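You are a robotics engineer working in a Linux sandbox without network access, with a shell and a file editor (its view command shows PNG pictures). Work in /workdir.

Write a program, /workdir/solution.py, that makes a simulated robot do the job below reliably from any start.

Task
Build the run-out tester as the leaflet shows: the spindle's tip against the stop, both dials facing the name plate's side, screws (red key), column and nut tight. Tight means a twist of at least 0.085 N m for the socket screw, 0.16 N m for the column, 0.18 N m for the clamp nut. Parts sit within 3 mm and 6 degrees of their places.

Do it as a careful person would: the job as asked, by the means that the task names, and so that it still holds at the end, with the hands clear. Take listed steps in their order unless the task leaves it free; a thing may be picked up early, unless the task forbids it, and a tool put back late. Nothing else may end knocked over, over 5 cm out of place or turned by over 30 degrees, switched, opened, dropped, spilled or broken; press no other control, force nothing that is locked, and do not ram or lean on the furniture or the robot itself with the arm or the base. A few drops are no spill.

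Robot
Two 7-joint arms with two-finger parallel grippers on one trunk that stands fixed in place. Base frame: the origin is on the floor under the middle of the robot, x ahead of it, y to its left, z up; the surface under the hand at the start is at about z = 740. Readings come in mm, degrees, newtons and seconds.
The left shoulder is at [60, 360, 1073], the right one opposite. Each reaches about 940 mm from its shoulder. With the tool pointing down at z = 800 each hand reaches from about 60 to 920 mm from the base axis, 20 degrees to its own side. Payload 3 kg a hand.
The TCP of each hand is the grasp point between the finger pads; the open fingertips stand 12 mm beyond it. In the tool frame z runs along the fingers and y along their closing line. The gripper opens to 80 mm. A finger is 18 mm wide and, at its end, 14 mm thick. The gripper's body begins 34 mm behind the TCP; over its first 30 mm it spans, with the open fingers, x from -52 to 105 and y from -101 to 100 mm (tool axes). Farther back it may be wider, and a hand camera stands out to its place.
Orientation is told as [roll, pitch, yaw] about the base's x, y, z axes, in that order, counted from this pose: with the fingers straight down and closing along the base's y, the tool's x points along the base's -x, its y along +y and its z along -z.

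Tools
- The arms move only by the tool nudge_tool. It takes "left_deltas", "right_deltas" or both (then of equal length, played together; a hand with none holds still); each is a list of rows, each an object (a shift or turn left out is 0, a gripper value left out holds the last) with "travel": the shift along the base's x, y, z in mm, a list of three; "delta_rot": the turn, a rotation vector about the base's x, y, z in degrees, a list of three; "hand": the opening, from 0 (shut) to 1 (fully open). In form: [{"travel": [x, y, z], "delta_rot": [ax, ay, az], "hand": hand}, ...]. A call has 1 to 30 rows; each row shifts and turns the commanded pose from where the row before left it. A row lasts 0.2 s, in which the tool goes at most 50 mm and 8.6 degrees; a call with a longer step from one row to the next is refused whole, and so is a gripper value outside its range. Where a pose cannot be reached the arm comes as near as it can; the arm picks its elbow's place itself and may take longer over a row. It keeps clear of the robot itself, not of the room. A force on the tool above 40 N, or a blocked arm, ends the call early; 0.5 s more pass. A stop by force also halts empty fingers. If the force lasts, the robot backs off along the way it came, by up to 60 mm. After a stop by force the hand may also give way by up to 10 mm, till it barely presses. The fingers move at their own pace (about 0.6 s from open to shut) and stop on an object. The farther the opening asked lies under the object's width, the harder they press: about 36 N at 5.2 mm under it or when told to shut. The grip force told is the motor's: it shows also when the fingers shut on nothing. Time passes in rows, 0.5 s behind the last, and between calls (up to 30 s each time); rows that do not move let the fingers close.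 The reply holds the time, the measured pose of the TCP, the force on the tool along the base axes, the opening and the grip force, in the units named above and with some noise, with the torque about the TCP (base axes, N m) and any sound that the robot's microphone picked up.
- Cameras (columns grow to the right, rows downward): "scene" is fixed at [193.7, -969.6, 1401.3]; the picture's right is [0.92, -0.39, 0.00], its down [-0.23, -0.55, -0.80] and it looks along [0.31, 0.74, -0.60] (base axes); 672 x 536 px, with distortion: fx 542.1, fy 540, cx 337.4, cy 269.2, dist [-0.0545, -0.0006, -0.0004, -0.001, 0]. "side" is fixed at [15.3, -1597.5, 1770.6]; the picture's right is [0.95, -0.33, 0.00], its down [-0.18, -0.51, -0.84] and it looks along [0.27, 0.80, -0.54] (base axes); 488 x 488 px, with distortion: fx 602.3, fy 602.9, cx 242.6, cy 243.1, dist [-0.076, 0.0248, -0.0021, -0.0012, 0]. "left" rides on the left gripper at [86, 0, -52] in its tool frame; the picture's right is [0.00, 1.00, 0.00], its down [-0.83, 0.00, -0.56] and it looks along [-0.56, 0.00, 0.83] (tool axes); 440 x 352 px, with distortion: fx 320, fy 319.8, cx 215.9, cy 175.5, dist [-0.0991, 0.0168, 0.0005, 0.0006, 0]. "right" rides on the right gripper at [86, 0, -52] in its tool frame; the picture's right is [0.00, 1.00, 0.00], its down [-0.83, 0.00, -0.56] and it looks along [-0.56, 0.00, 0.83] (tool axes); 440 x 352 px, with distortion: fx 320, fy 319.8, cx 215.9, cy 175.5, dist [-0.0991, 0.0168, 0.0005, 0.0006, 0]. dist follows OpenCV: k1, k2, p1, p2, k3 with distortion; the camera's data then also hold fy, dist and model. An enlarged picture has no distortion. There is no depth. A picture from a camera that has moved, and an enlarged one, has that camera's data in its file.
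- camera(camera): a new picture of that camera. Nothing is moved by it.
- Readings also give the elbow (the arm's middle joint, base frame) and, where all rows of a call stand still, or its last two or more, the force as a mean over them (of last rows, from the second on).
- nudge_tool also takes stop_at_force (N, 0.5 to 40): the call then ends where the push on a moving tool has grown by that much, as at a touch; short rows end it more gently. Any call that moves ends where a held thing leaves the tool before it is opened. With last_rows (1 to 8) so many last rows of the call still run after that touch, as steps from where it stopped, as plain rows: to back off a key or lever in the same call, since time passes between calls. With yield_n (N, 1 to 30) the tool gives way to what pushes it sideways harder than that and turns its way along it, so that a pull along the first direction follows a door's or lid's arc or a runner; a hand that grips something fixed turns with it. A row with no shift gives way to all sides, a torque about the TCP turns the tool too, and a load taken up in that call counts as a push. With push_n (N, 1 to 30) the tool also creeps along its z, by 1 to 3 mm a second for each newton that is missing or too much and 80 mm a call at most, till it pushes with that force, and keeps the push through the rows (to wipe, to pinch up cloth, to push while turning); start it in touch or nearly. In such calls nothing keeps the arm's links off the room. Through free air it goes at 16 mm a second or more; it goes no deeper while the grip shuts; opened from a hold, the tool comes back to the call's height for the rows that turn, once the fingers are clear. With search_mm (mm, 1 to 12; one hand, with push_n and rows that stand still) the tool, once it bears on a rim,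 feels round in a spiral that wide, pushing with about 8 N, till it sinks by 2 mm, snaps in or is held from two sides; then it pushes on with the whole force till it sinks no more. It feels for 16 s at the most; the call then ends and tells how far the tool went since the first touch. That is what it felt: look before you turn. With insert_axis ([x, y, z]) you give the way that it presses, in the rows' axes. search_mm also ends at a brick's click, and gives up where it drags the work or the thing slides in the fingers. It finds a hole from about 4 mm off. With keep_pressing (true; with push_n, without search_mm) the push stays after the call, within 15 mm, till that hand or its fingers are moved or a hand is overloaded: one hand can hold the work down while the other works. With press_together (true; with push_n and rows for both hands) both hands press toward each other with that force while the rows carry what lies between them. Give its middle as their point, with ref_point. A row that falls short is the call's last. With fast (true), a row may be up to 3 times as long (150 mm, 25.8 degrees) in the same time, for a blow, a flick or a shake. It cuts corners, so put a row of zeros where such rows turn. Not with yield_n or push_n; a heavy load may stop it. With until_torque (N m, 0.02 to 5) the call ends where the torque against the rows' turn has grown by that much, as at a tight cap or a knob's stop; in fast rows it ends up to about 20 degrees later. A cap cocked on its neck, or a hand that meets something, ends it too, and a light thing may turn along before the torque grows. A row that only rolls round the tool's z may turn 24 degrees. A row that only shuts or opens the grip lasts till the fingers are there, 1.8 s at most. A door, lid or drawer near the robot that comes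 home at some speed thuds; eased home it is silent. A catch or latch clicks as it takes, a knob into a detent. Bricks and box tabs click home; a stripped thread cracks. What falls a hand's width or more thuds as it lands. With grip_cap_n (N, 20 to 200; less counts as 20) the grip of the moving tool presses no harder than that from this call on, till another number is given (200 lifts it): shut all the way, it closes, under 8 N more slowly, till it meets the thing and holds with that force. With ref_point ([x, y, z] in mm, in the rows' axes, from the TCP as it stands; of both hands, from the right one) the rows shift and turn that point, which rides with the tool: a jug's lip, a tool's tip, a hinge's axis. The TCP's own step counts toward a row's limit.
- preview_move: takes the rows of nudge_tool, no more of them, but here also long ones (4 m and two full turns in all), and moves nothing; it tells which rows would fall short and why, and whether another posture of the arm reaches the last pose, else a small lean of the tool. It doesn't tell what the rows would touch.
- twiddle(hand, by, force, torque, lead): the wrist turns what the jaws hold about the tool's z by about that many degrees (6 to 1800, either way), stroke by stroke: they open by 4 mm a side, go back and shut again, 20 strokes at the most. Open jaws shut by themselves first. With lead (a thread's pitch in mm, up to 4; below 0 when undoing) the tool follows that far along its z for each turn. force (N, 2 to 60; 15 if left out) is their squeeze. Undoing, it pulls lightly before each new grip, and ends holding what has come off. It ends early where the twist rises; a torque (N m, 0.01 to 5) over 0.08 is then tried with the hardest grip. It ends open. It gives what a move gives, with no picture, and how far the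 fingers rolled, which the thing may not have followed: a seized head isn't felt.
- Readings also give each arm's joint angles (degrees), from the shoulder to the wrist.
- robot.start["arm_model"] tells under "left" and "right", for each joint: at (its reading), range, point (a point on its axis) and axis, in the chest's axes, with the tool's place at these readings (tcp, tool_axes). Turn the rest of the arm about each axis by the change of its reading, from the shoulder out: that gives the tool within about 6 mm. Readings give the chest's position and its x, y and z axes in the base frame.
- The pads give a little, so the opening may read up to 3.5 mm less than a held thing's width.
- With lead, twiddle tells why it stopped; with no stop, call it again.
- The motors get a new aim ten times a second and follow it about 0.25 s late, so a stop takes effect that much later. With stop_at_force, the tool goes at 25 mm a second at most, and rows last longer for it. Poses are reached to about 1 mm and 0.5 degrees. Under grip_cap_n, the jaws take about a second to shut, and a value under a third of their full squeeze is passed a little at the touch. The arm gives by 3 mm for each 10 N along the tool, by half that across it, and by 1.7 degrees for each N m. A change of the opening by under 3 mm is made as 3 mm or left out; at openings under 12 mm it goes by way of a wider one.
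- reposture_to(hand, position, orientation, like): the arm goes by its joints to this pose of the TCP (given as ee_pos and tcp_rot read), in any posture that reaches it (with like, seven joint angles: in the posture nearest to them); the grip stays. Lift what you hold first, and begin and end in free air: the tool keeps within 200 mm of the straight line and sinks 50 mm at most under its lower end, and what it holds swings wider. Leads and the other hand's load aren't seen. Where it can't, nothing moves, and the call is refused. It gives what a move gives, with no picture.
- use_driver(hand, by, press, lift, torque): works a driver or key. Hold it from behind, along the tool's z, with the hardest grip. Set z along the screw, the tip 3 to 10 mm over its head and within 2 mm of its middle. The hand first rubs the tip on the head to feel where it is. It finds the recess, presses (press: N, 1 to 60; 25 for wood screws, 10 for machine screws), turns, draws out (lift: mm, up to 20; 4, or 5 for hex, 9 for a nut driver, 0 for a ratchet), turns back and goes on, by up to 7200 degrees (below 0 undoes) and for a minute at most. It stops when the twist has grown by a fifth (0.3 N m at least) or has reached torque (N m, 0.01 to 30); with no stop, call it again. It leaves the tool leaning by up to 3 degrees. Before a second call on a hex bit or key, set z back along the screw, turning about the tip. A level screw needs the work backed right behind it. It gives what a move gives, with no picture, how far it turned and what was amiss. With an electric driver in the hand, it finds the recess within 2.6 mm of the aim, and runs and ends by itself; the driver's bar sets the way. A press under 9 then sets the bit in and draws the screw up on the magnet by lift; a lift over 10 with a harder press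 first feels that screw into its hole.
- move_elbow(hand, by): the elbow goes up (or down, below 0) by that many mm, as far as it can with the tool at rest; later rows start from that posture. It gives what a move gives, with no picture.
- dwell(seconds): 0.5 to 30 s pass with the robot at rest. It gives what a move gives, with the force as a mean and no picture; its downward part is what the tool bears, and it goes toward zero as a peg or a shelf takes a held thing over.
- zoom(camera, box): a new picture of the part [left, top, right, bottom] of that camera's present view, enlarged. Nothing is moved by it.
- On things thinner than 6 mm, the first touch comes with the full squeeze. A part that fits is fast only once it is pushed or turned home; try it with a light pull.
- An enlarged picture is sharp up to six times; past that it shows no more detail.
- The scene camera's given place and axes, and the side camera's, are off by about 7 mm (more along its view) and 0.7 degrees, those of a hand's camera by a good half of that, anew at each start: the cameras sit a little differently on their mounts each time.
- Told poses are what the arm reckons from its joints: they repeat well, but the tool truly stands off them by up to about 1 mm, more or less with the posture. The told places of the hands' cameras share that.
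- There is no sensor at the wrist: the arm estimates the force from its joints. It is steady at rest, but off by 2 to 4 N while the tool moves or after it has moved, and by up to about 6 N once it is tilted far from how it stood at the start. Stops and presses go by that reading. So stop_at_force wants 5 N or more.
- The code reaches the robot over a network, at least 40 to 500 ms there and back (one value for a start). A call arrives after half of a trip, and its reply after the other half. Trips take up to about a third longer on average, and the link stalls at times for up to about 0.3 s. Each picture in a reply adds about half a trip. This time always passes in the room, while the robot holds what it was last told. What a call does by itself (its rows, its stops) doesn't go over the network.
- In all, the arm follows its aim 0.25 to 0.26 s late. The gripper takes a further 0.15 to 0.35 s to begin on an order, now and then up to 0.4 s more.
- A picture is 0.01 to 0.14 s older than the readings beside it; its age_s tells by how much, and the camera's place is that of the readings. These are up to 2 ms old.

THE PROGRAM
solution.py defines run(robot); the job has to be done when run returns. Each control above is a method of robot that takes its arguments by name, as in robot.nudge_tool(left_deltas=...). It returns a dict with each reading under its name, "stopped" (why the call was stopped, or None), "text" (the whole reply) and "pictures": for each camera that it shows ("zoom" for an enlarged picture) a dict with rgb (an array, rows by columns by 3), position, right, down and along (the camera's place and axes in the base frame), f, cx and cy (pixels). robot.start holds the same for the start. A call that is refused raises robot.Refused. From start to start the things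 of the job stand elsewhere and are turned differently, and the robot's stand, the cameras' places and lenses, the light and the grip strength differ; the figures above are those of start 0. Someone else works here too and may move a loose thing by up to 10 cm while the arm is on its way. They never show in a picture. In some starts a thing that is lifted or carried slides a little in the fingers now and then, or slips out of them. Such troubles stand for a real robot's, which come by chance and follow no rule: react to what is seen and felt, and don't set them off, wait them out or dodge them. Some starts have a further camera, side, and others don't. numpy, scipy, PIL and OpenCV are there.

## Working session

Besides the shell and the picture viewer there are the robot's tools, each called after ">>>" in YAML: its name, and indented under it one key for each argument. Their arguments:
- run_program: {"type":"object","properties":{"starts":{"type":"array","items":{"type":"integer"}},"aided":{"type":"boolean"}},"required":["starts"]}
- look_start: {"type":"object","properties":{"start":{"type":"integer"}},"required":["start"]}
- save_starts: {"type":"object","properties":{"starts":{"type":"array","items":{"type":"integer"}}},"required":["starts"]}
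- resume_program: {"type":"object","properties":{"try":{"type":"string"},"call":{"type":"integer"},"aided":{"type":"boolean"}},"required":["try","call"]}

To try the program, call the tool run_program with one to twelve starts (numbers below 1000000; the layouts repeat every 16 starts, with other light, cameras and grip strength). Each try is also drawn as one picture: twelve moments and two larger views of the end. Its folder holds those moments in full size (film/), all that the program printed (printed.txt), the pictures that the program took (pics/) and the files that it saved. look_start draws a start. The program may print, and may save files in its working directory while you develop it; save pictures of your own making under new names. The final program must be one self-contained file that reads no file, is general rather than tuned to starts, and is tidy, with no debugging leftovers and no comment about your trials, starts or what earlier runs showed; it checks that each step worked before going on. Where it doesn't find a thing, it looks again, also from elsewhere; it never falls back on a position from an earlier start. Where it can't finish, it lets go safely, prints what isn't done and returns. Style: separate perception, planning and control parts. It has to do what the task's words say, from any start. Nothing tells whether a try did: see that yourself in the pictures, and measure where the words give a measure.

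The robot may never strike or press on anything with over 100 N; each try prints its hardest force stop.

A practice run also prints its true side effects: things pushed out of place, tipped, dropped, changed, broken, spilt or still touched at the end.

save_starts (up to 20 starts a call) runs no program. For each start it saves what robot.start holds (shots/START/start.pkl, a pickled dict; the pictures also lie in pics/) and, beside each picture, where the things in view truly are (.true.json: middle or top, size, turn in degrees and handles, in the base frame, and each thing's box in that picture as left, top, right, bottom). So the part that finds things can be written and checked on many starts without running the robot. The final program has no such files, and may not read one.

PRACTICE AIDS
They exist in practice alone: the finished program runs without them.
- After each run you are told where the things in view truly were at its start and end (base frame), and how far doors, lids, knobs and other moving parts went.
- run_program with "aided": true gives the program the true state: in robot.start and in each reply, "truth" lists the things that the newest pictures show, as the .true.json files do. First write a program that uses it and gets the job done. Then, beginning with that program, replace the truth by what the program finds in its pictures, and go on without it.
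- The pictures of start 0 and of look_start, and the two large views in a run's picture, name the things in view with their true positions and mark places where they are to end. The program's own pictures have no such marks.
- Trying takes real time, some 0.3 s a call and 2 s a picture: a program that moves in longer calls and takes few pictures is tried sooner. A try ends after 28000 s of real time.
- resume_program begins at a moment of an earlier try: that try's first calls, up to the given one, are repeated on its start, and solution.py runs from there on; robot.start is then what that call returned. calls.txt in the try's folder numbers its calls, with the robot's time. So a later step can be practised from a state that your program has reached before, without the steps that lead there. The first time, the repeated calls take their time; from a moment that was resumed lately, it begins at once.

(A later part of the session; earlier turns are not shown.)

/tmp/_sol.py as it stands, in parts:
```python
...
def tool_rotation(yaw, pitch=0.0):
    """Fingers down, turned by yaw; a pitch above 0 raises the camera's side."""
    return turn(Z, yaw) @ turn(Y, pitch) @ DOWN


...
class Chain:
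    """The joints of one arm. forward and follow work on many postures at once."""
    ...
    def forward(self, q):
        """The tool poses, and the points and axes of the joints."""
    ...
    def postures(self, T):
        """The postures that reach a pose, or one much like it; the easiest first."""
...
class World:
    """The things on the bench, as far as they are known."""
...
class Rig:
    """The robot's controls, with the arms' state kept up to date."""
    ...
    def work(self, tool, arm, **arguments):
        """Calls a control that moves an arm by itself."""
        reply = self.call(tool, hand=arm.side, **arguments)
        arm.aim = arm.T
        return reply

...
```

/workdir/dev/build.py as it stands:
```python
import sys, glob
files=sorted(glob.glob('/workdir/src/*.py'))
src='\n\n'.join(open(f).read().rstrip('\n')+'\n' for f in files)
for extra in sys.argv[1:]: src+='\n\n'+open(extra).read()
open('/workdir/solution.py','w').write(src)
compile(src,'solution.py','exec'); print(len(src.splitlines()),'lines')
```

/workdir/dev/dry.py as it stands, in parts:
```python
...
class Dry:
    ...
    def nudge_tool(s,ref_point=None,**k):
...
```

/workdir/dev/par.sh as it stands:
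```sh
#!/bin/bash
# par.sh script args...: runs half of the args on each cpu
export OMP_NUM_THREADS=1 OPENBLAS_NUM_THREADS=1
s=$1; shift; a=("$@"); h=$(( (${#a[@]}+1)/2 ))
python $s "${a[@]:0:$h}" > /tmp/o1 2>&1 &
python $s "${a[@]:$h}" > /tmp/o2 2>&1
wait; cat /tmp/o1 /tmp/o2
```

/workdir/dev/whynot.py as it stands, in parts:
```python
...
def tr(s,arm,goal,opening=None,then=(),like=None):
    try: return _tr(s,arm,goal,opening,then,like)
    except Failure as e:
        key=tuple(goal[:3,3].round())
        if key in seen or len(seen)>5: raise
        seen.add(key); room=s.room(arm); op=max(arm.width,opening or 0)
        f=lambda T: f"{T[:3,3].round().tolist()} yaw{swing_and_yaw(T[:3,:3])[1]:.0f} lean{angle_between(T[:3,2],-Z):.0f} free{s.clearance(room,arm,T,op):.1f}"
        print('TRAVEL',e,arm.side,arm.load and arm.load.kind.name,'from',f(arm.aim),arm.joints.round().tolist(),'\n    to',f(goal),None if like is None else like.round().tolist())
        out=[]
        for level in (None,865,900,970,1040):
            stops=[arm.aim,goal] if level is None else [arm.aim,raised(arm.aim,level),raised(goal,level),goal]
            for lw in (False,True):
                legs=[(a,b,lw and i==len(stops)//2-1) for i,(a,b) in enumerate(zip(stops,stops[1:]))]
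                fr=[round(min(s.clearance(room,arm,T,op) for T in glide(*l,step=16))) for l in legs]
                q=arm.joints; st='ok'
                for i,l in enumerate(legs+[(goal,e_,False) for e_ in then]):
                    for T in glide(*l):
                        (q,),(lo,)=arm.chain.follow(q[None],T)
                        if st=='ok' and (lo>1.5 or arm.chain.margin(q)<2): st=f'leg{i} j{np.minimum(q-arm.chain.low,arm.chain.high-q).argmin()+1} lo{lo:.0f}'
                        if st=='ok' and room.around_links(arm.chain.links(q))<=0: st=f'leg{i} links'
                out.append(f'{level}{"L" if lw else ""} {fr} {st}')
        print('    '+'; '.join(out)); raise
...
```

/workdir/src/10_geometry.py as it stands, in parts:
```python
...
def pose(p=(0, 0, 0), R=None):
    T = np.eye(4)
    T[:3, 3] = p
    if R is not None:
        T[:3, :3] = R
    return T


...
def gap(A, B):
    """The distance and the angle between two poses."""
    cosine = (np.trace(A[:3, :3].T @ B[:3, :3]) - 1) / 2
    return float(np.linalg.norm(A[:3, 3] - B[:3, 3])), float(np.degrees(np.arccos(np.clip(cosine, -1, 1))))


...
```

>>> run_program:
  starts: [7]

```text
start 7: the program ran to its end; ended at 891 s after 563 calls; force stops 0; side effects: vee block on the floor; picture: runs/014_start7/film.png
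truly, at the start (base frame, mm): tester base middle [579.0, 47.0, 751.0], turned -95.0 degrees; vee block middle [465.0, 305.0, 767.0], turned 2.0 degrees; vee block middle [530.0, 408.0, 767.0], turned -58.0 degrees; end stop middle [639.0, 333.0, 782.0], turned -93.0 degrees; guide rod middle [636.0, 273.0, 800.0], turned -93.0 degrees; test spindle middle [725.0, 354.0, 770.0], turned 43.0 degrees; height sleeve middle [456.0, -370.0, 775.0], turned -82.0 degrees; gauge arm middle [524.0, -193.0, 766.0], turned 178.0 degrees; thrust washer middle [657.0, -258.0, 754.0], turned 22.0 degrees; dial indicator middle [500.0, -321.0, 759.0], turned 31.0 degrees; dial indicator middle [532.0, -370.0, 759.0], turned -39.0 degrees; socket screw middle [588.0, 428.0, 754.0], turned -165.0 degrees; column middle [688.0, -348.0, 761.0], turned 155.0 degrees; clamp nut middle [591.0, -334.0, 760.0], turned 111.0 degrees; red tee key middle [521.0, 279.0, 806.0], turned -93.0 degrees; vee board middle [616.0, 360.0, 770.0], turned -93.0 degrees
truly, at the end (base frame, mm): tester base middle [579.0, 47.0, 751.0], turned -95.0 degrees; vee block middle [-556.0, -663.0, 14.0], turned -42.0 degrees; vee block middle [549.0, 100.0, 774.0], turned -94.0 degrees; end stop middle [639.0, 333.0, 782.0], turned -93.0 degrees; guide rod middle [636.0, 273.0, 800.0], turned -93.0 degrees; test spindle middle [725.0, 354.0, 770.0], turned 44.0 degrees; height sleeve middle [456.0, -370.0, 775.0], turned -82.0 degrees; gauge arm middle [524.0, -193.0, 766.0], turned 178.0 degrees; thrust washer middle [657.0, -258.0, 754.0], turned 22.0 degrees; dial indicator middle [500.0, -321.0, 759.0], turned 31.0 degrees; dial indicator middle [532.0, -370.0, 759.0], turned -39.0 degrees; column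 middle [688.0, -348.0, 761.0], turned 155.0 degrees; clamp nut middle [591.0, -334.0, 760.0], turned 111.0 degrees; run-out tester leaflet middle [980.0, -235.0, 873.0], turned -78.0 degrees; gauge board middle [614.0, -251.0, 768.0], turned -92.0 degrees; navy work t-shirt middle [892.0, 153.0, 784.0], its own corners (two of the hem, then the upper outer ends) [[798.0, 144.0, 743.0], [902.0, 171.0, 742.0], [811.0, 24.0, 752.0], [823.0, 212.0, 741.0]], the middle of its top edge [1002.0, 120.0, 745.0], 12% lying open
```

```bash
cd /workdir && cut -c1-260 runs/014_start7/log.txt | head -70
```

```text
[17 t17 c4] base [580.0, 48.7, 762.6] z[0.0, 0.0, 1.0] yaw86 [('vee board', 1.59, [617.0, 363.0], 87), ('vee board', 1.37, [610.0, -252.0], 88), ('leaflet', 2.25, [892.0, -257.0], -78), ('rag', 0.0, [895.0, 132.0], 0)]
[57 t69 c30] survey [579.5, 47.6, 761.9] z[-0.0, 0.0, 1.0] yaw-94 [('gauge ', 1.61), ('key', 1.83), ('vee bl', 0.92), ('vee bl', 0.81), ('end st', 1.73), ('washer', 1.26), ('dial', 0.83), ('dial', 0.77), ('column', 0.96), ('spindl', 1.55), ('guide ', 1.61), ('
[57 t69 c30] STATE surveyed
[57 t69 c30] ===== vee block
[63 t102 c30] confirm vee block True 0.96 None [529.6, 407.9, 767.0] z[0.0, 0.0, 1.0] yaw-58
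[63 t102 c30] plan vee block 0.0 l w14 o26 lean0 c0.0 G[0.0, -2.0, 22.0] | l w14 o26 lean0 c0.0 G[0.0, -2.0, 22.0]
[66 t107 c31] sight 1.29 [-0.2  0.2 -0.4] 0.2
[69 t112 c31] gripped w 14.0 missed [-0.1  0.2 -0.2] F [ 0.6 -0.2  0.9]
[71 t113 c31] in_hand 0.78 [-0.1, -0.1, -0.5] [-0.1  0.3 -0. ]
[75 t118 c31] in_hand 0.73 [0.2, 0.0, -0.1] [-0.  -0.1  0. ]
[75 t118 c31] refit 0.57 [-0.2 -0.5  0.6] [ 0.13  0.03 -0.26]
[78 t122 c31] lowered [0.  0.2 0.1] [ 0.1  0.2 -0.2] F [1.  1.2 1.4]
[82 t126 c31] finds_at vee block True 0.81
[82 t126 c31] ===== vee block
[82 t126 c31] reposture left [ -23.   40.   50.  121.  -48.   42. -126.] [   1.    0.    2.  149.    0.   31. -146.]
[85 t134 c31]     reposture_to l 0 {} F [2.1, 0.0, -1.8] Tz -0.02 w 26.0 z 1072.2 yaw -146 :: 
[91 t143 c32] confirm vee block True 1.03 None [465.8, 305.4, 767.0] z[0.0, 0.0, 1.0] yaw2
[91 t143 c32] plan vee block 1.9 l w30 o42 lean15 c0.7 G[-1.0, 0.0, 27.0] | l w30 o42 lean15 c0.5 G[-1.0, 0.0, 27.0]
[91 t143 c32] reposture left [  2.  -4.  10. 153.   2.  30. 101.] [  6.  21.   6. 159.  21. -16.  -8.]
[94 t150 c32] sight 1.25 [ 0.2 -0.2 -0.6] 0.5
[97 t155 c32] gripped w 30.0 missed [1.2 0.2 0.5] F [ 2.6 -0.1  0.1]
[99 t156 c32] in_hand 0.68 [-0.4, -0.0, -0.5] [-0.1 -0.1 -0.2]
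[101 t158 c33]     nudge_tool l 21 {} F [2.1, 1.9, -2.0] Tz -0.03 w 0.0 z 869.0 yaw 2 :: heard: thud | stopped in row 2 (left hand): the held thing left the tool; 
[101 t158 c33]   ! travel the left arm did not arrive (stopped in row 2 (left hand): the held thing left the tool; the commanded pose is now the measured one)
[101 t158 c33] FAIL the left arm did not arrive (stopped in row 2 (left hand): the held thing left the tool; the commanded pose is now the measured one)
[103 t160 c33]     nudge_tool l 5 {} F [3.6, 0.2, -2.3] Tz -0.03 w 0.0 z 893.4 yaw 0 :: heard: thud
[107 t166 c34] confirm vee block False 0.68 None [465.0, 304.9, 758.0] z[-0.0, 0.0, 1.0] yaw2
[119 t184 c38] reposture left [-14.  25.  40. 121.   2.  42.  82.] [  17.   24.   10.  114.   -6.   42. -149.]
[122 t194 c38]     reposture_to l 0 {} F [-1.2, 0.9, -3.4] Tz -0.04 w 0.0 z 1072.9 yaw -153 :: 
[125 t196 c40] confirm vee block False 0.68 [566.  88. 758.] False
[131 t205 c41] confirm vee block False 0.68 [545. 100. 758.] False
[143 t227 c45] reposture left [ 27.  -9. -58. 153.  11.  41.  51.] [ -15.   -3.  -13.  153.   -1.   29. -147.]
[146 t236 c45]     reposture_to l 0 {} F [0.5, -0.1, -2.6] Tz -0.08 w 0.0 z 1073.1 yaw -148 :: 
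[149 t238 c45] confirm vee block False 0.68 [407. 520. 758.] False
[167 t261 c50] confirm vee block False 0.68 [555.  49. 758.] False
[173 t270 c51] reposture left [-52. -28.  63. 153.  35.  46. -48.] [  5.  -5.   4. 144.  26.  42.  79.]
[176 t277 c51]     reposture_to l 0 {} F [1.0, -0.3, 0.3] Tz -0.12 w 0.0 z 1072.6 yaw 103 :: 
[194 t302 c57] confirm vee block False 0.68 [548.  76. 758.] False
[236 t368 c71] confirm vee block False 0.68 [566. 114. 758.] False
[255 t399 c75] confirm vee block False 0.68 [553. 121. 758.] False
[283 t444 c80] confirm vee block False 0.68 [408. 143. 758.] False
[329 t510 c88] confirm vee block False 0.68 [512. 148. 758.] False
[329 t510 c88] FAIL the vee block was not found
[347 t538 c94] confirm vee block False 0.68 [565.  81. 758.] False
[359 t556 c96] reposture left [-20.  31.  50. 119. -10.  41.  94.] [ 20.  18.   9. 124.  -4.  38. -59.]
[362 t564 c96]     reposture_to l 0 {} F [1.3, -0.6, -0.1] Tz -0.06 w 0.0 z 1073.3 yaw -62 :: 
[368 t572 c101] confirm vee block False 0.68 [555.  51. 758.] False
[392 t614 c108] confirm vee block False 0.68 [545.  83. 758.] False
[419 t658 c116] confirm vee block False 0.68 [557. 100. 758.] False
[437 t686 c124] reposture left [  55.   22.  -10.  105.    5.   53. -197.] [  17.   12.    8.  140.   -1.   12. -184.]
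[440 t696 c124]     reposture_to l 0 {} F [2.6, -0.4, 0.9] Tz 0.08 w 0.0 z 1072.8 yaw 176 :: 
[449 t709 c128] confirm vee block False 0.68 [560. 120. 758.] False
[458 t722 c134] confirm vee block False 0.68 [542. 104. 758.] False
[464 t732 c135] confirm vee block False 0.68 [577. 106. 758.] False
[502 t797 c144] confirm vee block False 0.68 [408. 145. 758.] False
[525 t835 c151] confirm vee block False 0.68 [545. 122. 758.] False
[539 t857 c152] reposture right [  26.   42.  -34.   82.   25.   63. -192.] [ -4.  20.  -1. 110.   0.  49. -65.]
[542 t863 c152]     reposture_to r 0 {} F [1.3, 0.6, -0.3] Tz 0.02 w 80.0 z 1072.9 yaw 64 :: 
[563 t890 c159] confirm vee block False 0.68 [ 907. -177.  758.] False
[563 t890 c159] FAIL the vee block was not found
[563 t890 c159] Traceback (most recent call last):
  File "solution.py", line 2601, in run
    for x in POCKET_XS: put(Seat(VEE,pose((x,VEE_Y,-5)),5))
                        ~~~^^^^^^^^^^^^^^^^^^^^^^^^^^^^^^^^
  File "solution.py", line 2595, in put
    attempt(lambda: f.release(f.put_in(pickpart(seat.kind),seat),seat))
    ~~~~~~~^^^^^^^^^^^^^^^^^^^^^^^^^^^^^^^^^^^^^^^^^^^^^^^^^^^^^^^^^^^^
  File "solution.py", line 2591, in attempt
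    raise Failure('gave up')
<run_path>.Failure: gave up
```

```bash
cd /workdir && cat dev/rv.py; ls runs/014_start7/film | head -20; sed -n 93,104p runs/014_start7/calls.txt | cut -c1-400; python dev/rv.py 014_start7:90:108:raw; cat /tmp/dry.txt
```

```text
"""Replay helpers for views.pkl of a run."""
import sys,time; sys.path.insert(0,'/workdir/dev'); from lib import *
S=load(); from sol import *
KINDS={k.name:k for k in PARTS+(BASE,VEE_BOARD,GAUGE_BOARD,LEAFLET)}
def records(run):
    out=[]; f=open(glob.glob(f'/workdir/runs/{run}/views.pkl')[0],'rb')
    while True:
        try: out.append(pickle.load(f))
        except EOFError: return out
def _thing(k,T): return Thing(KINDS[k] if isinstance(k,str) else Kind('rag',Shape(8,SOFT).solid(k),SOFT),T)
def world_of(d):
    th=[_thing(*t) for t in d['things']]; w=World(); n=len(w.parts); nb=d.get('nb',2)
    w.base,w.boards,w.scenery,w.parts=th[0],th[1:1+nb],th[1+nb:-n],th[-n:]; w.built=[w.parts[i] for i in d.get('built',[])]
    return w
def view_of(d,cam=None):
    c=cam or Camera(d.get('place',CAMERA_IN_TOOL[:3,3]))
    if not cam: c.mount,c.bench=d['mount'],d['bench']
    v=View({**d['pic'],'rgb':cv2.imdecode(d['pic']['rgb'],1)},c,[Thing(hand_kind(round(w)),T) for w,T in d['hands'][::1 if d['side']=='left' else -1]]); v.n=d['n']; v.side=d['side']
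    return v
def between(R,a,b): return [d for d in R if a<=d['n']<=b]
def evid(w,views,*but): return Evidence(views,[t for t in w.fixtures if t.kind.colour!=SOFT],w.known(*but))
def part(w,name,i=0): return [p for p in w.parts if p.kind.name.startswith(name)][i]
if __name__=='__main__':
    ims=[]
    for spec in sys.argv[1:]:   # run:a:b[:name[:i]]
        run,a,b,*nm=spec.split(':'); 
        for d in between(records(run),int(a),int(b)):
            w=world_of(d); v=view_of(d); th=[t for t in w.things() if t.kind.colour!=SOFT]
            if nm and nm[0]=='raw': im=v.rgb.copy()
            else: im=draw(v,[part(w,nm[0],int(nm[1]) if nm[1:] else 0)] if nm else th,1,th)
            cv2.putText(im,f"{run[-2:]}:{d['n']}",(3,14),0,0.5,(255,255,0)); ims.append(im)
    grid(ims,min(3,len(ims)) if len(ims)!=4 else 2)
00_0s.png
01_35s.png
02_62s.png
03_119s.png
04_169s.png
05_210s.png
06_297s.png
07_370s.png
08_513s.png
09_709s.png
10_791s.png
11_891s.png
93 149.7 s nudge_tool
94 149.9 s zoom
95 151.2 s nudge_tool
96 153.1 s nudge_tool
97 154.9 s nudge_tool
98 156.0 s nudge_tool
99 156.2 s zoom
100 156.7 s preview_move
101 158.2 s nudge_tool
102 158.4 s preview_move
103 160.2 s nudge_tool
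104 160.4 s zoom
== layout 0
   plan socket screw tilt82 8s 9.3 l w10 o22 lean22 c0.3 | l w10 o22 lean60 c7.0
   plan clamp nut tilt0 10s None
   aside clamp nut 2s 1.6 r w32 o44 lean30 c0.8 | r w32 o44 lean30 c0.6
   sim 666s calls 362 pics 58 repost 3 cpu 58
== layout 1
   plan socket screw tilt82 3s 14.9 r w10 o22 lean22 c0.9 | r w10 o22 lean60 c9.4
   aside socket screw 2s 4.7 l w10 o22 lean8 c2.0 | l w10 o17 lean8 c0.8
   plan socket screw tilt82 3s 13.6 l w10 o22 lean37 c3.8 | l w10 o22 lean45 c8.1
   aside spindle 0s None
   plan column tilt95 13s None
   aside column 0s None
   aside dial 2s 2.9 r w41 o53 lean26 c0.7 | r w41 o53 lean30 c1.3
   plan column tilt95 5s None
   aside column 0s None
   FAIL column: no grasp of the column was found @bring>fetch>uncover
   plan column tilt95 8s None
   aside column 0s None
   FAIL column: no grasp of the column was found @bring>fetch>uncover
   plan column tilt95 10s None
   aside column 0s None
   FAIL column: no grasp of the column was found @bring>fetch>uncover
   FAIL gauge arm: no clear way was found @bring>fetch>pick>travel
   sim 675s calls 365 pics 68 repost 4 cpu 86
== layout 2
   plan socket screw tilt77 5s 10.3 l w6 o10 lean2 c2.5 | r w10 o22 lean15 c0.5 HO lean52
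   aside socket screw 2s 2.5 l w10 o22 lean13 c0.4 | l w10 o22 lean9 c0.3
   plan socket screw tilt82 5s None
   aside socket screw 1s 4.6 l w10 o22 lean0 c0.1 | l w10 o22 lean4 c0.2 rough
   sim 614s calls 353 pics 58 repost 3 cpu 41
== layout 3
   FAIL vee block: no clear way was found @bring>travel
   FAIL vee block: no clear way was found @bring>travel
   FAIL vee block: no clear way was found @bring>travel
   plan socket screw tilt76 3s None
   aside socket screw 2s None
   FAIL socket screw: no grasp of the socket screw was found @bring>fetch>uncover
   plan socket screw tilt76 3s None
   aside socket screw 2s None
   FAIL socket screw: no grasp of the socket screw was found @bring>fetch>uncover
   plan socket screw tilt76 3s None
   aside socket screw 2s None
   FAIL socket screw: no grasp of the socket screw was found @bring>fetch>uncover
   FAIL gauge arm: no clear way was found @bring>fetch>pick>travel
   plan clamp nut tilt0 7s None
   aside clamp nut 1s 1.5 r w32 o44 lean15 c1.1 | r w32 o44 lean15 c0.2
   sim 644s calls 359 pics 60 repost 3 cpu 63
== layout 4
   plan socket screw tilt75 5s None
   aside socket screw 2s None
   FAIL socket screw: no grasp of the socket screw was found @bring>fetch>uncover
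   plan socket screw tilt75 4s None
   aside socket screw 1s None
   FAIL socket screw: no grasp of the socket screw was found @bring>fetch>uncover
   plan socket screw tilt75 4s None
   aside socket screw 2s None
   FAIL socket screw: no grasp of the socket screw was found @bring>fetch>uncover
   FAIL gauge arm: no clear way was found @bring>travel
   FAIL gauge arm: no clear way was found @bring>travel
   FAIL gauge arm: no clear way was found @bring>travel
   sim 546s calls 306 pics 56 repost 3 cpu 48
== layout 5
   plan socket screw tilt76 5s 11.4 l w6 o10 lean14 c3.7 | r w10 o22 lean0 c0.0 HO lean52
   aside socket screw 7s 6.4 l w8 o20 lean20 c1.2 | l w8 o15 lean16 c0.9 rough
   plan clamp nut tilt34 7s None
   aside clamp nut 7s 3.0 r w32 o44 lean33 c1.4 | r w32 o44 lean27 c0.6
   sim 603s calls 342 pics 58 repost 2 cpu 54
== layout 6
   sim 552s calls 314 pics 56 repost 3 cpu 36
== layout 7
   plan socket screw tilt82 3s None
   aside socket screw 1s 4.6 l w12 o24 lean0 c0.3 | l w12 o24 lean0 c0.0 rough
   plan socket screw tilt82 2s 9.9 l w10 o22 lean22 c0.5 | l w10 o22 lean60 c7.4
   sim 536s calls 326 pics 58 repost 2 cpu 32
== layout 8
   plan socket screw tilt82 4s None
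   aside socket screw 3s 5.1 l w20 o32 lean0 c0.7 | l w20 o32 lean1 c0.2 rough
   plan socket screw tilt82 8s 13.4 l w10 o22 lean22 c4.3 | l w10 o22 lean60 c7.1
   FAIL socket screw: no clear way was found @bring>fetch>pick>travel
   plan socket screw tilt82 2s 13.4 l w10 o22 lean22 c4.3 | l w10 o22 lean60 c7.1
   aside socket screw 1s 1.5 l w10 o22 lean8 c0.3 | l w10 o22 lean8 c0.3
   plan socket screw tilt82 2s None
   aside socket screw 0s 1.4 l w10 o22 lean8 c0.4 | l w10 o22 lean8 c0.1
   plan socket screw tilt82 2s None
   FAIL socket screw: no grasp of the socket screw was found @bring>fetch>uncover
   plan socket screw tilt82 2s None
   aside socket screw 0s 1.4 l w10 o22 lean8 c0.2 | l w10 o22 lean8 c0.2
   plan socket screw tilt82 1s None
   aside socket screw 0s 1.3 l w10 o22 lean8 c0.4 | l w10 o22 lean8 c0.1
   plan socket screw tilt82 2s 11.6 l w10 o22 lean22 c2.5 | l w10 o22 lean60 c7.1
   FAIL socket screw: no clear way was found @bring>travel
   aside dial 6s 4.2 l w41 o53 lean18 c0.5 | l w41 o53 lean15 c0.1
   sim 790s calls 443 pics 72 repost 7 cpu 63
== layout 9
   plan socket screw tilt76 3s 9.2 l w10 o22 lean31 c2.5 | l w10 o22 lean45 c4.2
   FAIL gauge arm: no clear way was found @bring>travel
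   FAIL gauge arm: no clear way was found @bring>travel
   FAIL gauge arm: no clear way was found @bring>travel
   sim 570s calls 329 pics 54 repost 4 cpu 40
== layout 10
   plan socket screw tilt77 6s 10.4 r w10 o22 lean32 c1.8 | r w10 o22 lean45 c5.1
   aside socket screw 6s 6.8 l w10 o14 lean15 c2.7 | l w10 o14 lean10 c1.6
   aside dial 3s 4.3 r w8 o20 lean18 c1.0 | r w8 o20 lean15 c0.2
   plan column tilt95 7s None
   aside column 0s None
   aside washer 2s 1.3 r w28 o40 lean6 c0.2 | r w28 o40 lean0 c0.2
   plan column tilt95 4s None
   aside column 0s None
   FAIL column: no grasp of the column was found @bring>fetch>uncover
   plan column tilt95 4s None
   aside column 0s None
   FAIL column: no grasp of the column was found @bring>fetch>uncover
   plan column tilt95 4s None
   aside column 0s None
   FAIL column: no grasp of the column was found @bring>fetch>uncover
   plan clamp nut tilt0 6s None
   aside clamp nut 2s 1.3 r w32 o44 lean15 c0.9 | r w32 o44 lean15 c0.1
   sim 670s calls 377 pics 66 repost 4 cpu 81
== layout 11
   plan vee block tilt90 1s None
   aside vee block 0s 3.2 l w30 o42 lean15 c1.7 | l w30 o42 lean15 c0.4
   plan vee block tilt90 2s 9.3 l w34 o46 lean30 c0.8 | r w14 o26 lean15 c0.5 HO lean71
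   plan socket screw tilt78 3s None
   aside socket screw 2s 3.4 l w10 o22 lean3 c1.1 | l w10 o22 lean9 c0.2
   plan socket screw tilt103 5s None
   aside socket screw 2s None
   FAIL socket screw: no grasp of the socket screw was found @bring>fetch>uncover
   plan socket screw tilt103 5s None
   aside socket screw 2s None
   FAIL socket screw: no grasp of the socket screw was found @bring>fetch>uncover
   plan socket screw tilt103 5s None
   aside socket screw 2s None
   FAIL socket screw: no grasp of the socket screw was found @bring>fetch>uncover
   plan dial tilt90 1s None
   aside dial 1s 5.7 r w41 o53 lean0 c2.3 | r w41 o53 lean0 c0.2
   sim 687s calls 388 pics 64 repost 3 cpu 66
== layout 12
   sim 553s calls 325 pics 56 repost 3 cpu 37
== layout 13
  missing socket screw
  missing socket screw
   FAIL gauge arm: no clear way was found @bring>fetch>pick>travel
   FAIL gauge arm: no clear way was found @bring>fetch>pick>travel
   FAIL gauge arm: no clear way was found @bring>fetch>pick>travel
   FAIL dial: no clear way was found @bring>fetch>pick>travel
   FAIL dial: no clear way was found @bring>fetch>pick>travel
   FAIL dial: no clear way was found @bring>fetch>pick>travel
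   sim 495s calls 273 pics 52 repost 9 cpu 33
== layout 14
   plan socket screw tilt77 5s None
   aside socket screw 1s None
   FAIL socket screw: no grasp of the socket screw was found @bring>fetch>uncover
   plan socket screw tilt77 4s None
   aside socket screw 1s None
   FAIL socket screw: no grasp of the socket screw was found @bring>fetch>uncover
   plan socket screw tilt77 5s None
   aside socket screw 1s None
   FAIL socket screw: no grasp of the socket screw was found @bring>fetch>uncover
   FAIL dial: no clear way was found @bring>fetch>pick>travel
   FAIL dial: no clear way was found @bring>fetch>pick>travel
   FAIL dial: no clear way was found @bring>fetch>pick>travel
   sim 486s calls 285 pics 60 repost 1 cpu 57
== layout 15
   plan socket screw tilt77 2s 12.8 l w10 o22 lean17 c2.5 | l w10 o22 lean60 c8.5
   aside socket screw 4s 5.3 l w9 o21 lean20 c0.4 | l w9 o21 lean13 c0.3 rough
   FAIL socket screw: no clear way was found @bring>fetch>pick>travel
   plan socket screw tilt77 1s 12.8 l w10 o22 lean17 c2.5 | l w10 o22 lean60 c8.5
   aside socket screw 3s 5.3 l w9 o21 lean20 c0.4 | l w9 o21 lean13 c0.3 rough
   FAIL column: no clear way was found @bring>fetch>hand_over>travel
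   pass_on 4.8 r w18 o25 lean0 c0.0 | l w18 o30 lean0 c0.0 HO lean45
   FAIL column: no clear way was found @bring>fetch>hand_over>travel
   pass_on 4.8 r w18 o25 lean0 c0.0 | l w18 o30 lean0 c0.0 HO lean45
   FAIL column: no clear way was found @bring>fetch>hand_over>travel
   sim 515s calls 298 pics 56 repost 3 cpu 44
```

View /tmp/m.png

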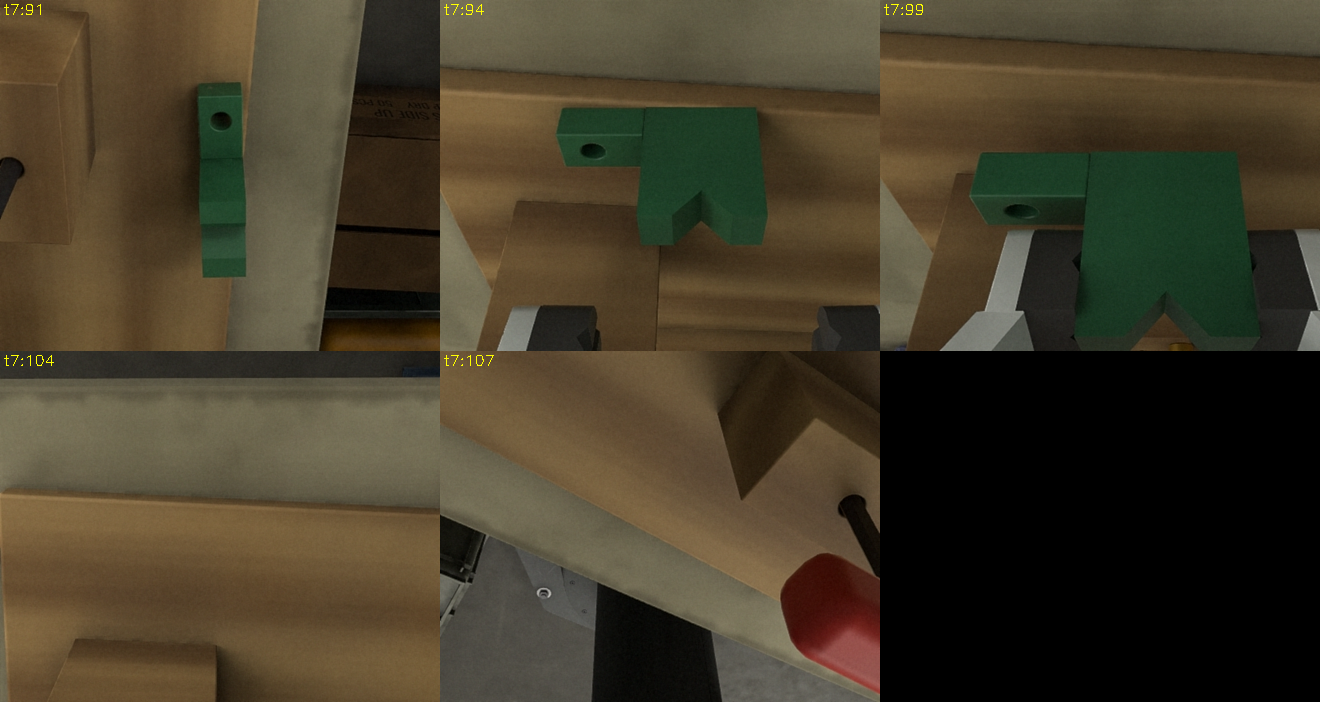

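```bash
cd /workdir && cat > dev/x_pop.py <<'E'
def run(robot):
    def show(tag,r):
        t=robot.camera(camera='left'); tr=t.get('truth',[])
        print(tag,round(r['t'],1),r['left_ee_pos'],r['left_grip_width'],r['left_finger_force'],r['stopped'],[(x['centre'],x['tilt']) for x in (tr['things'] if isinstance(tr,dict) else tr) if x['name']=='vee block'], 'thud' in r['text'])
    show('start',robot.start)
    show('dwell',robot.dwell(seconds=3))
    for k in range(3):
        r=robot.nudge_tool(left_deltas=[{'travel':[0,0,25]}]); show('up',r)
    show('dwell',robot.dwell(seconds=2))
E
cp dev/x_pop.py solution.py
```

```text
(no output)
```

>>> resume_program:
  try: "014_start7"
  call: 99
  aided: true

```text
start 7: the program ran to its end; ended at 168 s after 11 calls; force stops 0; side effects: none; picture: runs/015_start7/film.png
truly, at the start (base frame, mm): tester base middle [579.0, 47.0, 751.0], turned -95.0 degrees; vee block middle [465.0, 305.0, 767.0], turned 2.0 degrees; vee block middle [530.0, 408.0, 767.0], turned -58.0 degrees; end stop middle [639.0, 333.0, 782.0], turned -93.0 degrees; guide rod middle [636.0, 273.0, 800.0], turned -93.0 degrees; test spindle middle [725.0, 354.0, 770.0], turned 43.0 degrees; height sleeve middle [456.0, -370.0, 775.0], turned -82.0 degrees; gauge arm middle [524.0, -193.0, 766.0], turned 178.0 degrees; thrust washer middle [657.0, -258.0, 754.0], turned 22.0 degrees; dial indicator middle [500.0, -321.0, 759.0], turned 31.0 degrees; dial indicator middle [532.0, -370.0, 759.0], turned -39.0 degrees; socket screw middle [588.0, 428.0, 754.0], turned -165.0 degrees; column middle [688.0, -348.0, 761.0], turned 155.0 degrees; clamp nut middle [591.0, -334.0, 760.0], turned 111.0 degrees; red tee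 key middle [521.0, 279.0, 806.0], turned -93.0 degrees; vee board middle [616.0, 360.0, 770.0], turned -93.0 degrees
truly, at the end (base frame, mm): tester base middle [579.0, 47.0, 751.0], turned -95.0 degrees; vee block middle [431.0, 302.0, 747.0], turned 168.0 degrees; vee block middle [549.0, 100.0, 774.0], turned -94.0 degrees; end stop middle [639.0, 333.0, 782.0], turned -93.0 degrees; guide rod middle [636.0, 273.0, 800.0], turned -93.0 degrees; test spindle middle [725.0, 354.0, 770.0], turned 44.0 degrees; height sleeve middle [456.0, -370.0, 775.0], turned -82.0 degrees; gauge arm middle [524.0, -193.0, 766.0], turned 178.0 degrees; thrust washer middle [657.0, -258.0, 754.0], turned 22.0 degrees; dial indicator middle [500.0, -321.0, 759.0], turned 31.0 degrees; dial indicator middle [532.0, -370.0, 759.0], turned -39.0 degrees; socket screw middle [653.0, 485.0, 754.0], turned 127.0 degrees; socket screw middle [588.0, 428.0, 754.0], turned -165.0 degrees; column middle [688.0, -348.0, 761.0], turned 155.0 degrees; clamp nut middle [591.0, -334.0, 760.0], turned 111.0 degrees; red tee key middle [521.0, 279.0, 806.0], turned -93.0 degrees
start 156.2 [465.0, 316.4, 797.7] 30.0 40.8 None [([465.0, 304.0, 787.0], 0), ([549.0, 100.0, 774.0], 0)] False
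dwell 160.3 [465.1, 316.3, 797.7] 30.0 41.1 None [([465.0, 304.0, 787.0], 0), ([549.0, 100.0, 774.0], 0)] False
up 161.8 [465.3, 316.5, 823.4] 0.0 31.4 stopped in row 1 (left hand): the held thing left the tool; the commanded pose is now the measured one [([431.0, 302.0, 747.0], 90), ([549.0, 100.0, 774.0], 0)] False
up 163.0 [465.7, 317.4, 848.3] 0.0 31.2 None [([431.0, 302.0, 747.0], 90), ([549.0, 100.0, 774.0], 0)] False
up 164.3 [465.0, 316.6, 872.0] 0.0 32.0 None [([431.0, 302.0, 747.0], 90), ([549.0, 100.0, 774.0], 0)] False
dwell 167.3 [465.2, 316.4, 872.9] 0.0 31.4 None [([431.0, 302.0, 747.0], 90), ([549.0, 100.0, 774.0], 0)] False
```

```bash
cd /workdir
python - <<'E'
import sys; sys.path.insert(0,'dev'); from edit import sub
sub('dev/whynot.py',("legs=[(a,b,lw and i==len(stops)//2-1) for","legs=[(a,b,lw and i==len(stops)//2-1,arm.chain.shoulder) for"),("(goal,e_,False)","(goal,e_,False,None)"),("len(seen)>5","len(seen)>2"),("(None,865,900,970,1040)","(None,900,1020)"))
E
dev/par.sh dev/whynot.py 3 4 8 9 13 14 15 1 2>&1 | cut -c1-420
```

```text
== layout 3
TRAVEL no clear way was found right vee block from [288.0, 239.0, 797.0] yaw163 lean15 free13.8 [50.0, 42.0, 24.0, 103.0, -46.0, 45.0, -61.0] 
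    to [407.0, -1.0, 800.0] yaw-92 lean15 free10.0 [58.0, 25.0, -7.0, 136.0, 63.0, 13.0, 83.0]
    None [-21] ok; NoneL [-21] ok; 900 [14, 3, 10] leg1 j7 lo0; 900L [14, 5, 10] ok; 1020 [14, 14, 10] leg1 j7 lo28; 1020L [14, 14, 10] leg1 j7 lo6
TRAVEL no clear way was found left None from [480.0, 360.0, 1073.0] yaw-18 lean0 free14.0 [41.0, -28.0, -38.0, 141.0, -19.0, 63.0, -3.0] 
    to [344.0, -287.0, 814.0] yaw-85 lean0 free14.0 [74.0, 52.0, -9.0, 86.0, 11.0, 43.0, -24.0]
    None [14] leg0 links; NoneL [14] leg0 j7 lo0; 900 [14, 14, 14] leg1 links; 900L [14, 14, 14] leg1 j7 lo0; 1020 [14, 11, 14] leg1 links; 1020L [14, 11, 14] leg1 j7 lo6
== layout 4
TRAVEL no clear way was found right gauge arm from [399.0, -186.0, 789.0] yaw-93 lean5 free14.0 [37.0, 13.0, -8.0, 155.0, 14.0, 16.0, 109.0] 
    to [442.0, 85.0, 875.0] yaw99 lean0 free10.0 [33.0, 29.0, 16.0, 119.0, -14.0, 34.0, -40.0]
    None [4] ok; NoneL [6] leg0 j7 lo0; 900 [14, 14, 10] leg0 j7 lo0; 900L [14, 14, 10] leg0 j7 lo0; 1020 [14, 14, 10] leg0 j7 lo0; 1020L [14, 14, 10] leg0 j7 lo0
== layout 8
TRAVEL no clear way was found left None from [480.0, 360.0, 1073.0] yaw83 lean22 free14.0 [-63.0, -53.0, 63.0, 142.0, 27.0, 63.0, 62.0] 
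    to [453.0, 381.0, 804.0] yaw86 lean22 free3.3 [-107.0, -47.0, 128.0, 148.0, 61.0, 17.0, 53.0]
    None [3] ok; NoneL [-1] leg0 j7 lo0; 900 [14, 14, 1] ok; 900L [14, 14, 1] leg1 j7 lo7; 1020 [14, 14, 1] ok; 1020L [14, 14, 1] leg1 j7 lo0
== layout 9
TRAVEL no clear way was found right gauge arm from [402.0, -194.0, 788.0] yaw-91 lean0 free14.0 [38.0, 13.0, -9.0, 158.0, 13.0, 9.0, 107.0] 
    to [507.0, 71.0, 875.0] yaw78 lean0 free10.0 [29.0, 33.0, 16.0, 111.0, -14.0, 38.0, -25.0]
    None [6] ok; NoneL [4] leg0 j7 lo1; 900 [14, 14, 10] leg0 j7 lo0; 900L [14, 14, 10] leg0 j7 lo0; 1020 [14, 14, 10] leg0 j7 lo5; 1020L [14, 14, 10] leg0 j7 lo5
== layout 13
TRAVEL no clear way was found right None from [384.0, -199.0, 908.0] yaw180 lean0 free14.0 [49.0, -15.0, -25.0, 162.0, -12.0, 32.0, -145.0] 
    to [341.0, -192.0, 813.0] yaw-94 lean15 free14.0 [-20.0, 20.0, 43.0, 157.0, -62.0, 31.0, -184.0]
    None [14] leg0 j7 lo6; NoneL [14] leg0 j7 lo28; 900 [14, 14, 14] leg1 j7 lo2; 900L [14, 14, 14] leg1 j7 lo0; 1020 [14, 14, 14] leg1 j7 lo1; 1020L [14, 14, 14] leg2 j7 lo0
TRAVEL no clear way was found right None from [480.0, -360.0, 1073.0] yaw-49 lean15 free14.0 [59.0, -41.0, -48.0, 145.0, -48.0, 67.0, 86.0] 
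    to [472.0, -361.0, 812.0] yaw-49 lean15 free12.0 [35.0, 26.0, -33.0, 154.0, -15.0, -5.0, 70.0]
    None [12] leg0 j4 lo19; NoneL [12] leg0 j7 lo24; 900 [14, 14, 12] leg2 j4 lo18; 900L [14, 14, 12] leg1 j7 lo16; 1020 [14, 14, 12] leg2 j4 lo19; 1020L [14, 14, 12] leg1 j7 lo0
== layout 14
TRAVEL no clear way was found right None from [466.0, -409.0, 898.0] yaw180 lean0 free14.0 [19.0, -5.0, -26.0, 154.0, -5.0, 30.0, -184.0] 
    to [454.0, -397.0, 809.0] yaw-161 lean0 free14.0 [-21.0, 20.0, 10.0, 153.0, -26.0, 8.0, -184.0]
    None [14] leg0 j7 lo4; NoneL [14] leg0 j7 lo1; 900 [14, 14, 14] leg2 j7 lo5; 900L [14, 14, 14] leg1 j7 lo12; 1020 [14, 14, 14] leg2 j7 lo6; 1020L [14, 14, 14] leg1 j7 lo0
== layout 15
TRAVEL no clear way was found left None from [487.0, 398.0, 871.0] yaw0 lean0 free14.0 [-7.0, 2.0, 1.0, 151.0, -0.0, 26.0, -5.0] 
    to [519.0, 381.0, 798.0] yaw82 lean17 free14.0 [38.0, 33.0, -34.0, 143.0, 2.0, 9.0, 89.0]
    None [14] ok; NoneL [14] leg0 j7 lo1; 900 [14, 14, 14] leg2 j7 lo0; 900L [14, 14, 14] leg1 j7 lo0; 1020 [14, 14, 14] leg2 j7 lo4; 1020L [14, 14, 14] leg1 j7 lo8
TRAVEL no clear way was found right column from [447.0, -468.0, 792.0] yaw97 lean0 free14.0 [34.0, 21.0, -40.0, 151.0, 46.0, 18.0, -146.0] 
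    to [540.0, 180.0, 860.0] yaw60 lean45 free14.0 [25.0, 45.0, 26.0, 112.0, 8.0, -17.0, -31.0]
    None [-2] ok; NoneL [-2] leg0 j7 lo0; 900 [14, 14, 14] leg0 j4 lo4; 900L [14, 14, 14] leg0 j4 lo4; 1020 [14, 14, 14] leg0 j4 lo6; 1020L [14, 14, 14] leg0 j4 lo6
== layout 1
TRAVEL no clear way was found right None from [367.0, -137.0, 908.0] yaw-150 lean0 free14.0 [66.0, -13.0, -33.0, 159.0, -13.0, 32.0, -165.0] 
    to [330.0, -169.0, 813.0] yaw-98 lean15 free14.0 [19.0, 14.0, 12.0, 158.0, -40.0, 23.0, -191.0]
    None [14] leg0 j7 lo0; NoneL [14] leg0 j7 lo7; 900 [14, 14, 14] leg2 j7 lo0; 900L [14, 14, 14] leg1 j7 lo3; 1020 [14, 14, 14] leg2 j7 lo1; 1020L [14, 14, 14] leg1 j7 lo0
```

```bash
cd /workdir && cat > dev/x_rep.py <<'E'
def run(robot):
    rig,world=Rig(robot),World(); arm=rig.arms[1]; ch=arm.chain
    def rep(p,yaw):
        T=pose(p,tool_rotation(yaw)); q=ch.postures(T)[0]; q0=arm.joints.copy(); t0=_T[0]
        P=ch.forward(np.linspace(q0,q,7))[0][:,:3,3]
        try: r=rig.work('reposture_to',arm,position=list(p),orientation=[0,0,yaw],like=q.tolist())
        except Failure as e: print('refused',e); return
        print(f't {t0:.1f}..{_T[0]:.1f} dq',(arm.joints-q0).round().tolist(),'err',(arm.joints-q).round().tolist(),np.round(gap(T,arm.T),1),r['stopped'],'\n   path',P.round().tolist(),[l for l in r['text'].split('\n') if not l.startswith(('left','right','chest','t:'))])
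    rep((420,-640,900),-60); rep((480,-100,900),150); rep((480,-90,900),140); rep((500,-780,900),0); rep((820,-60,900),0)
E
python dev/build.py dev/debug.py dev/x_rep.py
```

```text
2588 lines
```

>>> run_program:
  starts: [0]

```text
start 0: the program crashed; ended at 10 s after 4 calls; force stops 0; side effects: none; picture: runs/016_start0/film.png
truly, at the start (base frame, mm): tester base middle [395.0, -119.0, 751.0], turned 90.0 degrees; vee block middle [475.0, 267.0, 767.0], turned -101.0 degrees; vee block middle [272.0, 173.0, 767.0], turned 28.0 degrees; end stop middle [441.0, 128.0, 782.0], turned -95.0 degrees; guide rod middle [436.0, 68.0, 800.0], turned -95.0 degrees; test spindle middle [528.0, 146.0, 770.0], turned 172.0 degrees; height sleeve middle [442.0, -300.0, 775.0], turned 127.0 degrees; gauge arm middle [325.0, -364.0, 766.0], turned -179.0 degrees; thrust washer middle [258.0, -363.0, 752.0], turned 160.0 degrees; dial indicator middle [480.0, -353.0, 759.0], turned 11.0 degrees; dial indicator middle [413.0, -548.0, 759.0], turned -137.0 degrees; socket screw middle [375.0, 236.0, 754.0], turned 131.0 degrees; socket screw middle [382.0, 200.0, 754.0], turned 50.0 degrees; column middle [363.0, -467.0, 762.0], turned 143.0 degrees; clamp nut middle [296.0, -497.0, 760.0], turned 92.0 degrees; run-out tester leaflet middle [775.0, -421.0, 873.0], turned -81.0 degrees
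truly, at the end (base frame, mm): tester base middle [395.0, -119.0, 751.0], turned 90.0 degrees; vee block middle [475.0, 267.0, 767.0], turned -101.0 degrees; vee block middle [272.0, 173.0, 767.0], turned 28.0 degrees; end stop middle [441.0, 128.0, 782.0], turned -95.0 degrees; guide rod middle [436.0, 68.0, 800.0], turned -95.0 degrees; test spindle middle [528.0, 146.0, 770.0], turned 172.0 degrees; height sleeve middle [442.0, -300.0, 775.0], turned 127.0 degrees; gauge arm middle [325.0, -364.0, 766.0], turned -179.0 degrees; thrust washer middle [258.0, -363.0, 752.0], turned 160.0 degrees; dial indicator middle [480.0, -353.0, 759.0], turned 11.0 degrees; dial indicator middle [413.0, -548.0, 759.0], turned -137.0 degrees; socket screw middle [375.0, 236.0, 754.0], turned 131.0 degrees; socket screw middle [382.0, 200.0, 754.0], turned 50.0 degrees; column middle [363.0, -467.0, 762.0], turned 143.0 degrees; clamp nut middle [296.0, -497.0, 760.0], turned 92.0 degrees; red tee key middle [322.0, 78.0, 806.0], turned -95.0 degrees
t 0.0..1.6 dq [-18.0, 8.0, -17.0, 14.0, 1.0, -22.0, 24.0] err [6.0, -0.0, -6.0, 0.0, 0.0, -0.0, -0.0] [0.7 0.3] None 
   path [[556.0, -383.0, 1029.0], [548.0, -433.0, 1006.0], [533.0, -481.0, 983.0], [513.0, -526.0, 961.0], [486.0, -568.0, 940.0], [455.0, -606.0, 920.0], [420.0, -640.0, 900.0]] []
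t 1.6..5.8 dq [42.0, 6.0, 27.0, -8.0, -4.0, 3.0, -138.0] err [-2.0, 0.0, 3.0, -0.0, -1.0, 0.0, 1.0] [0.2 0.2] None 
   path [[419.0, -640.0, 900.0], [473.0, -566.0, 900.0], [512.0, -480.0, 900.0], [534.0, -387.0, 900.0], [536.0, -290.0, 899.0], [518.0, -193.0, 900.0], [480.0, -100.0, 900.0]] []
t 5.8..6.9 dq [1.0, 1.0, -0.0, -1.0, 0.0, 0.0, 11.0] err [-1.0, 0.0, 1.0, -0.0, -0.0, 0.0, 1.0] [0.7 0.3] None 
   path [[480.0, -99.0, 900.0], [480.0, -98.0, 900.0], [480.0, -96.0, 900.0], [480.0, -95.0, 900.0], [480.0, -93.0, 900.0], [480.0, -92.0, 900.0], [480.0, -90.0, 900.0]] []
t 6.9..10.0 dq [-51.0, 16.0, -26.0, -23.0, 12.0, 8.0, 56.0] err [0.0, 0.0, -0.0, -0.0, -0.0, 0.0, 0.0] [2.3 0.1] None 
   path [[479.0, -89.0, 900.0], [547.0, -182.0, 899.0], [592.0, -292.0, 898.0], [612.0, -414.0, 898.0], [603.0, -540.0, 897.0], [566.0, -665.0, 898.0], [500.0, -780.0, 900.0]] []
Traceback (most recent call last):
  File "solution.py", line 2588, in run
    rep((420,-640,900),-60); rep((480,-100,900),150); rep((480,-90,900),140); rep((500,-780,900),0); rep((820,-60,900),0)
                                                                                                     ~~~^^^^^^^^^^^^^^^^^
  File "solution.py", line 2583, in rep
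    T=pose(p,tool_rotation(yaw)); q=ch.postures(T)[0]; q0=arm.joints.copy(); t0=_T[0]
                                    ~~~~~~~~~~~~~~^^^
IndexError: index 0 is out of bounds for axis 0 with size 0
```

```bash
cd /workdir && ls runs/016_start0/film runs/016_start0; sed -i 's/rep((500,-780,900),0); rep((820,-60,900),0)/rep((560,-860,900),0); rep((760,-130,900),0)/' dev/x_rep.py; python dev/build.py dev/debug.py dev/x_rep.py
```

```text
runs/016_start0:
calls.txt
film
film.png
log.txt
pics
printed.txt
solution.py

runs/016_start0/film:
00_0s.png
01_0s.png
02_0s.png
03_6s.png
04_6s.png
05_6s.png
06_6s.png
07_6s.png
08_6s.png
09_10s.png
10_10s.png
11_10s.png
2588 lines
```

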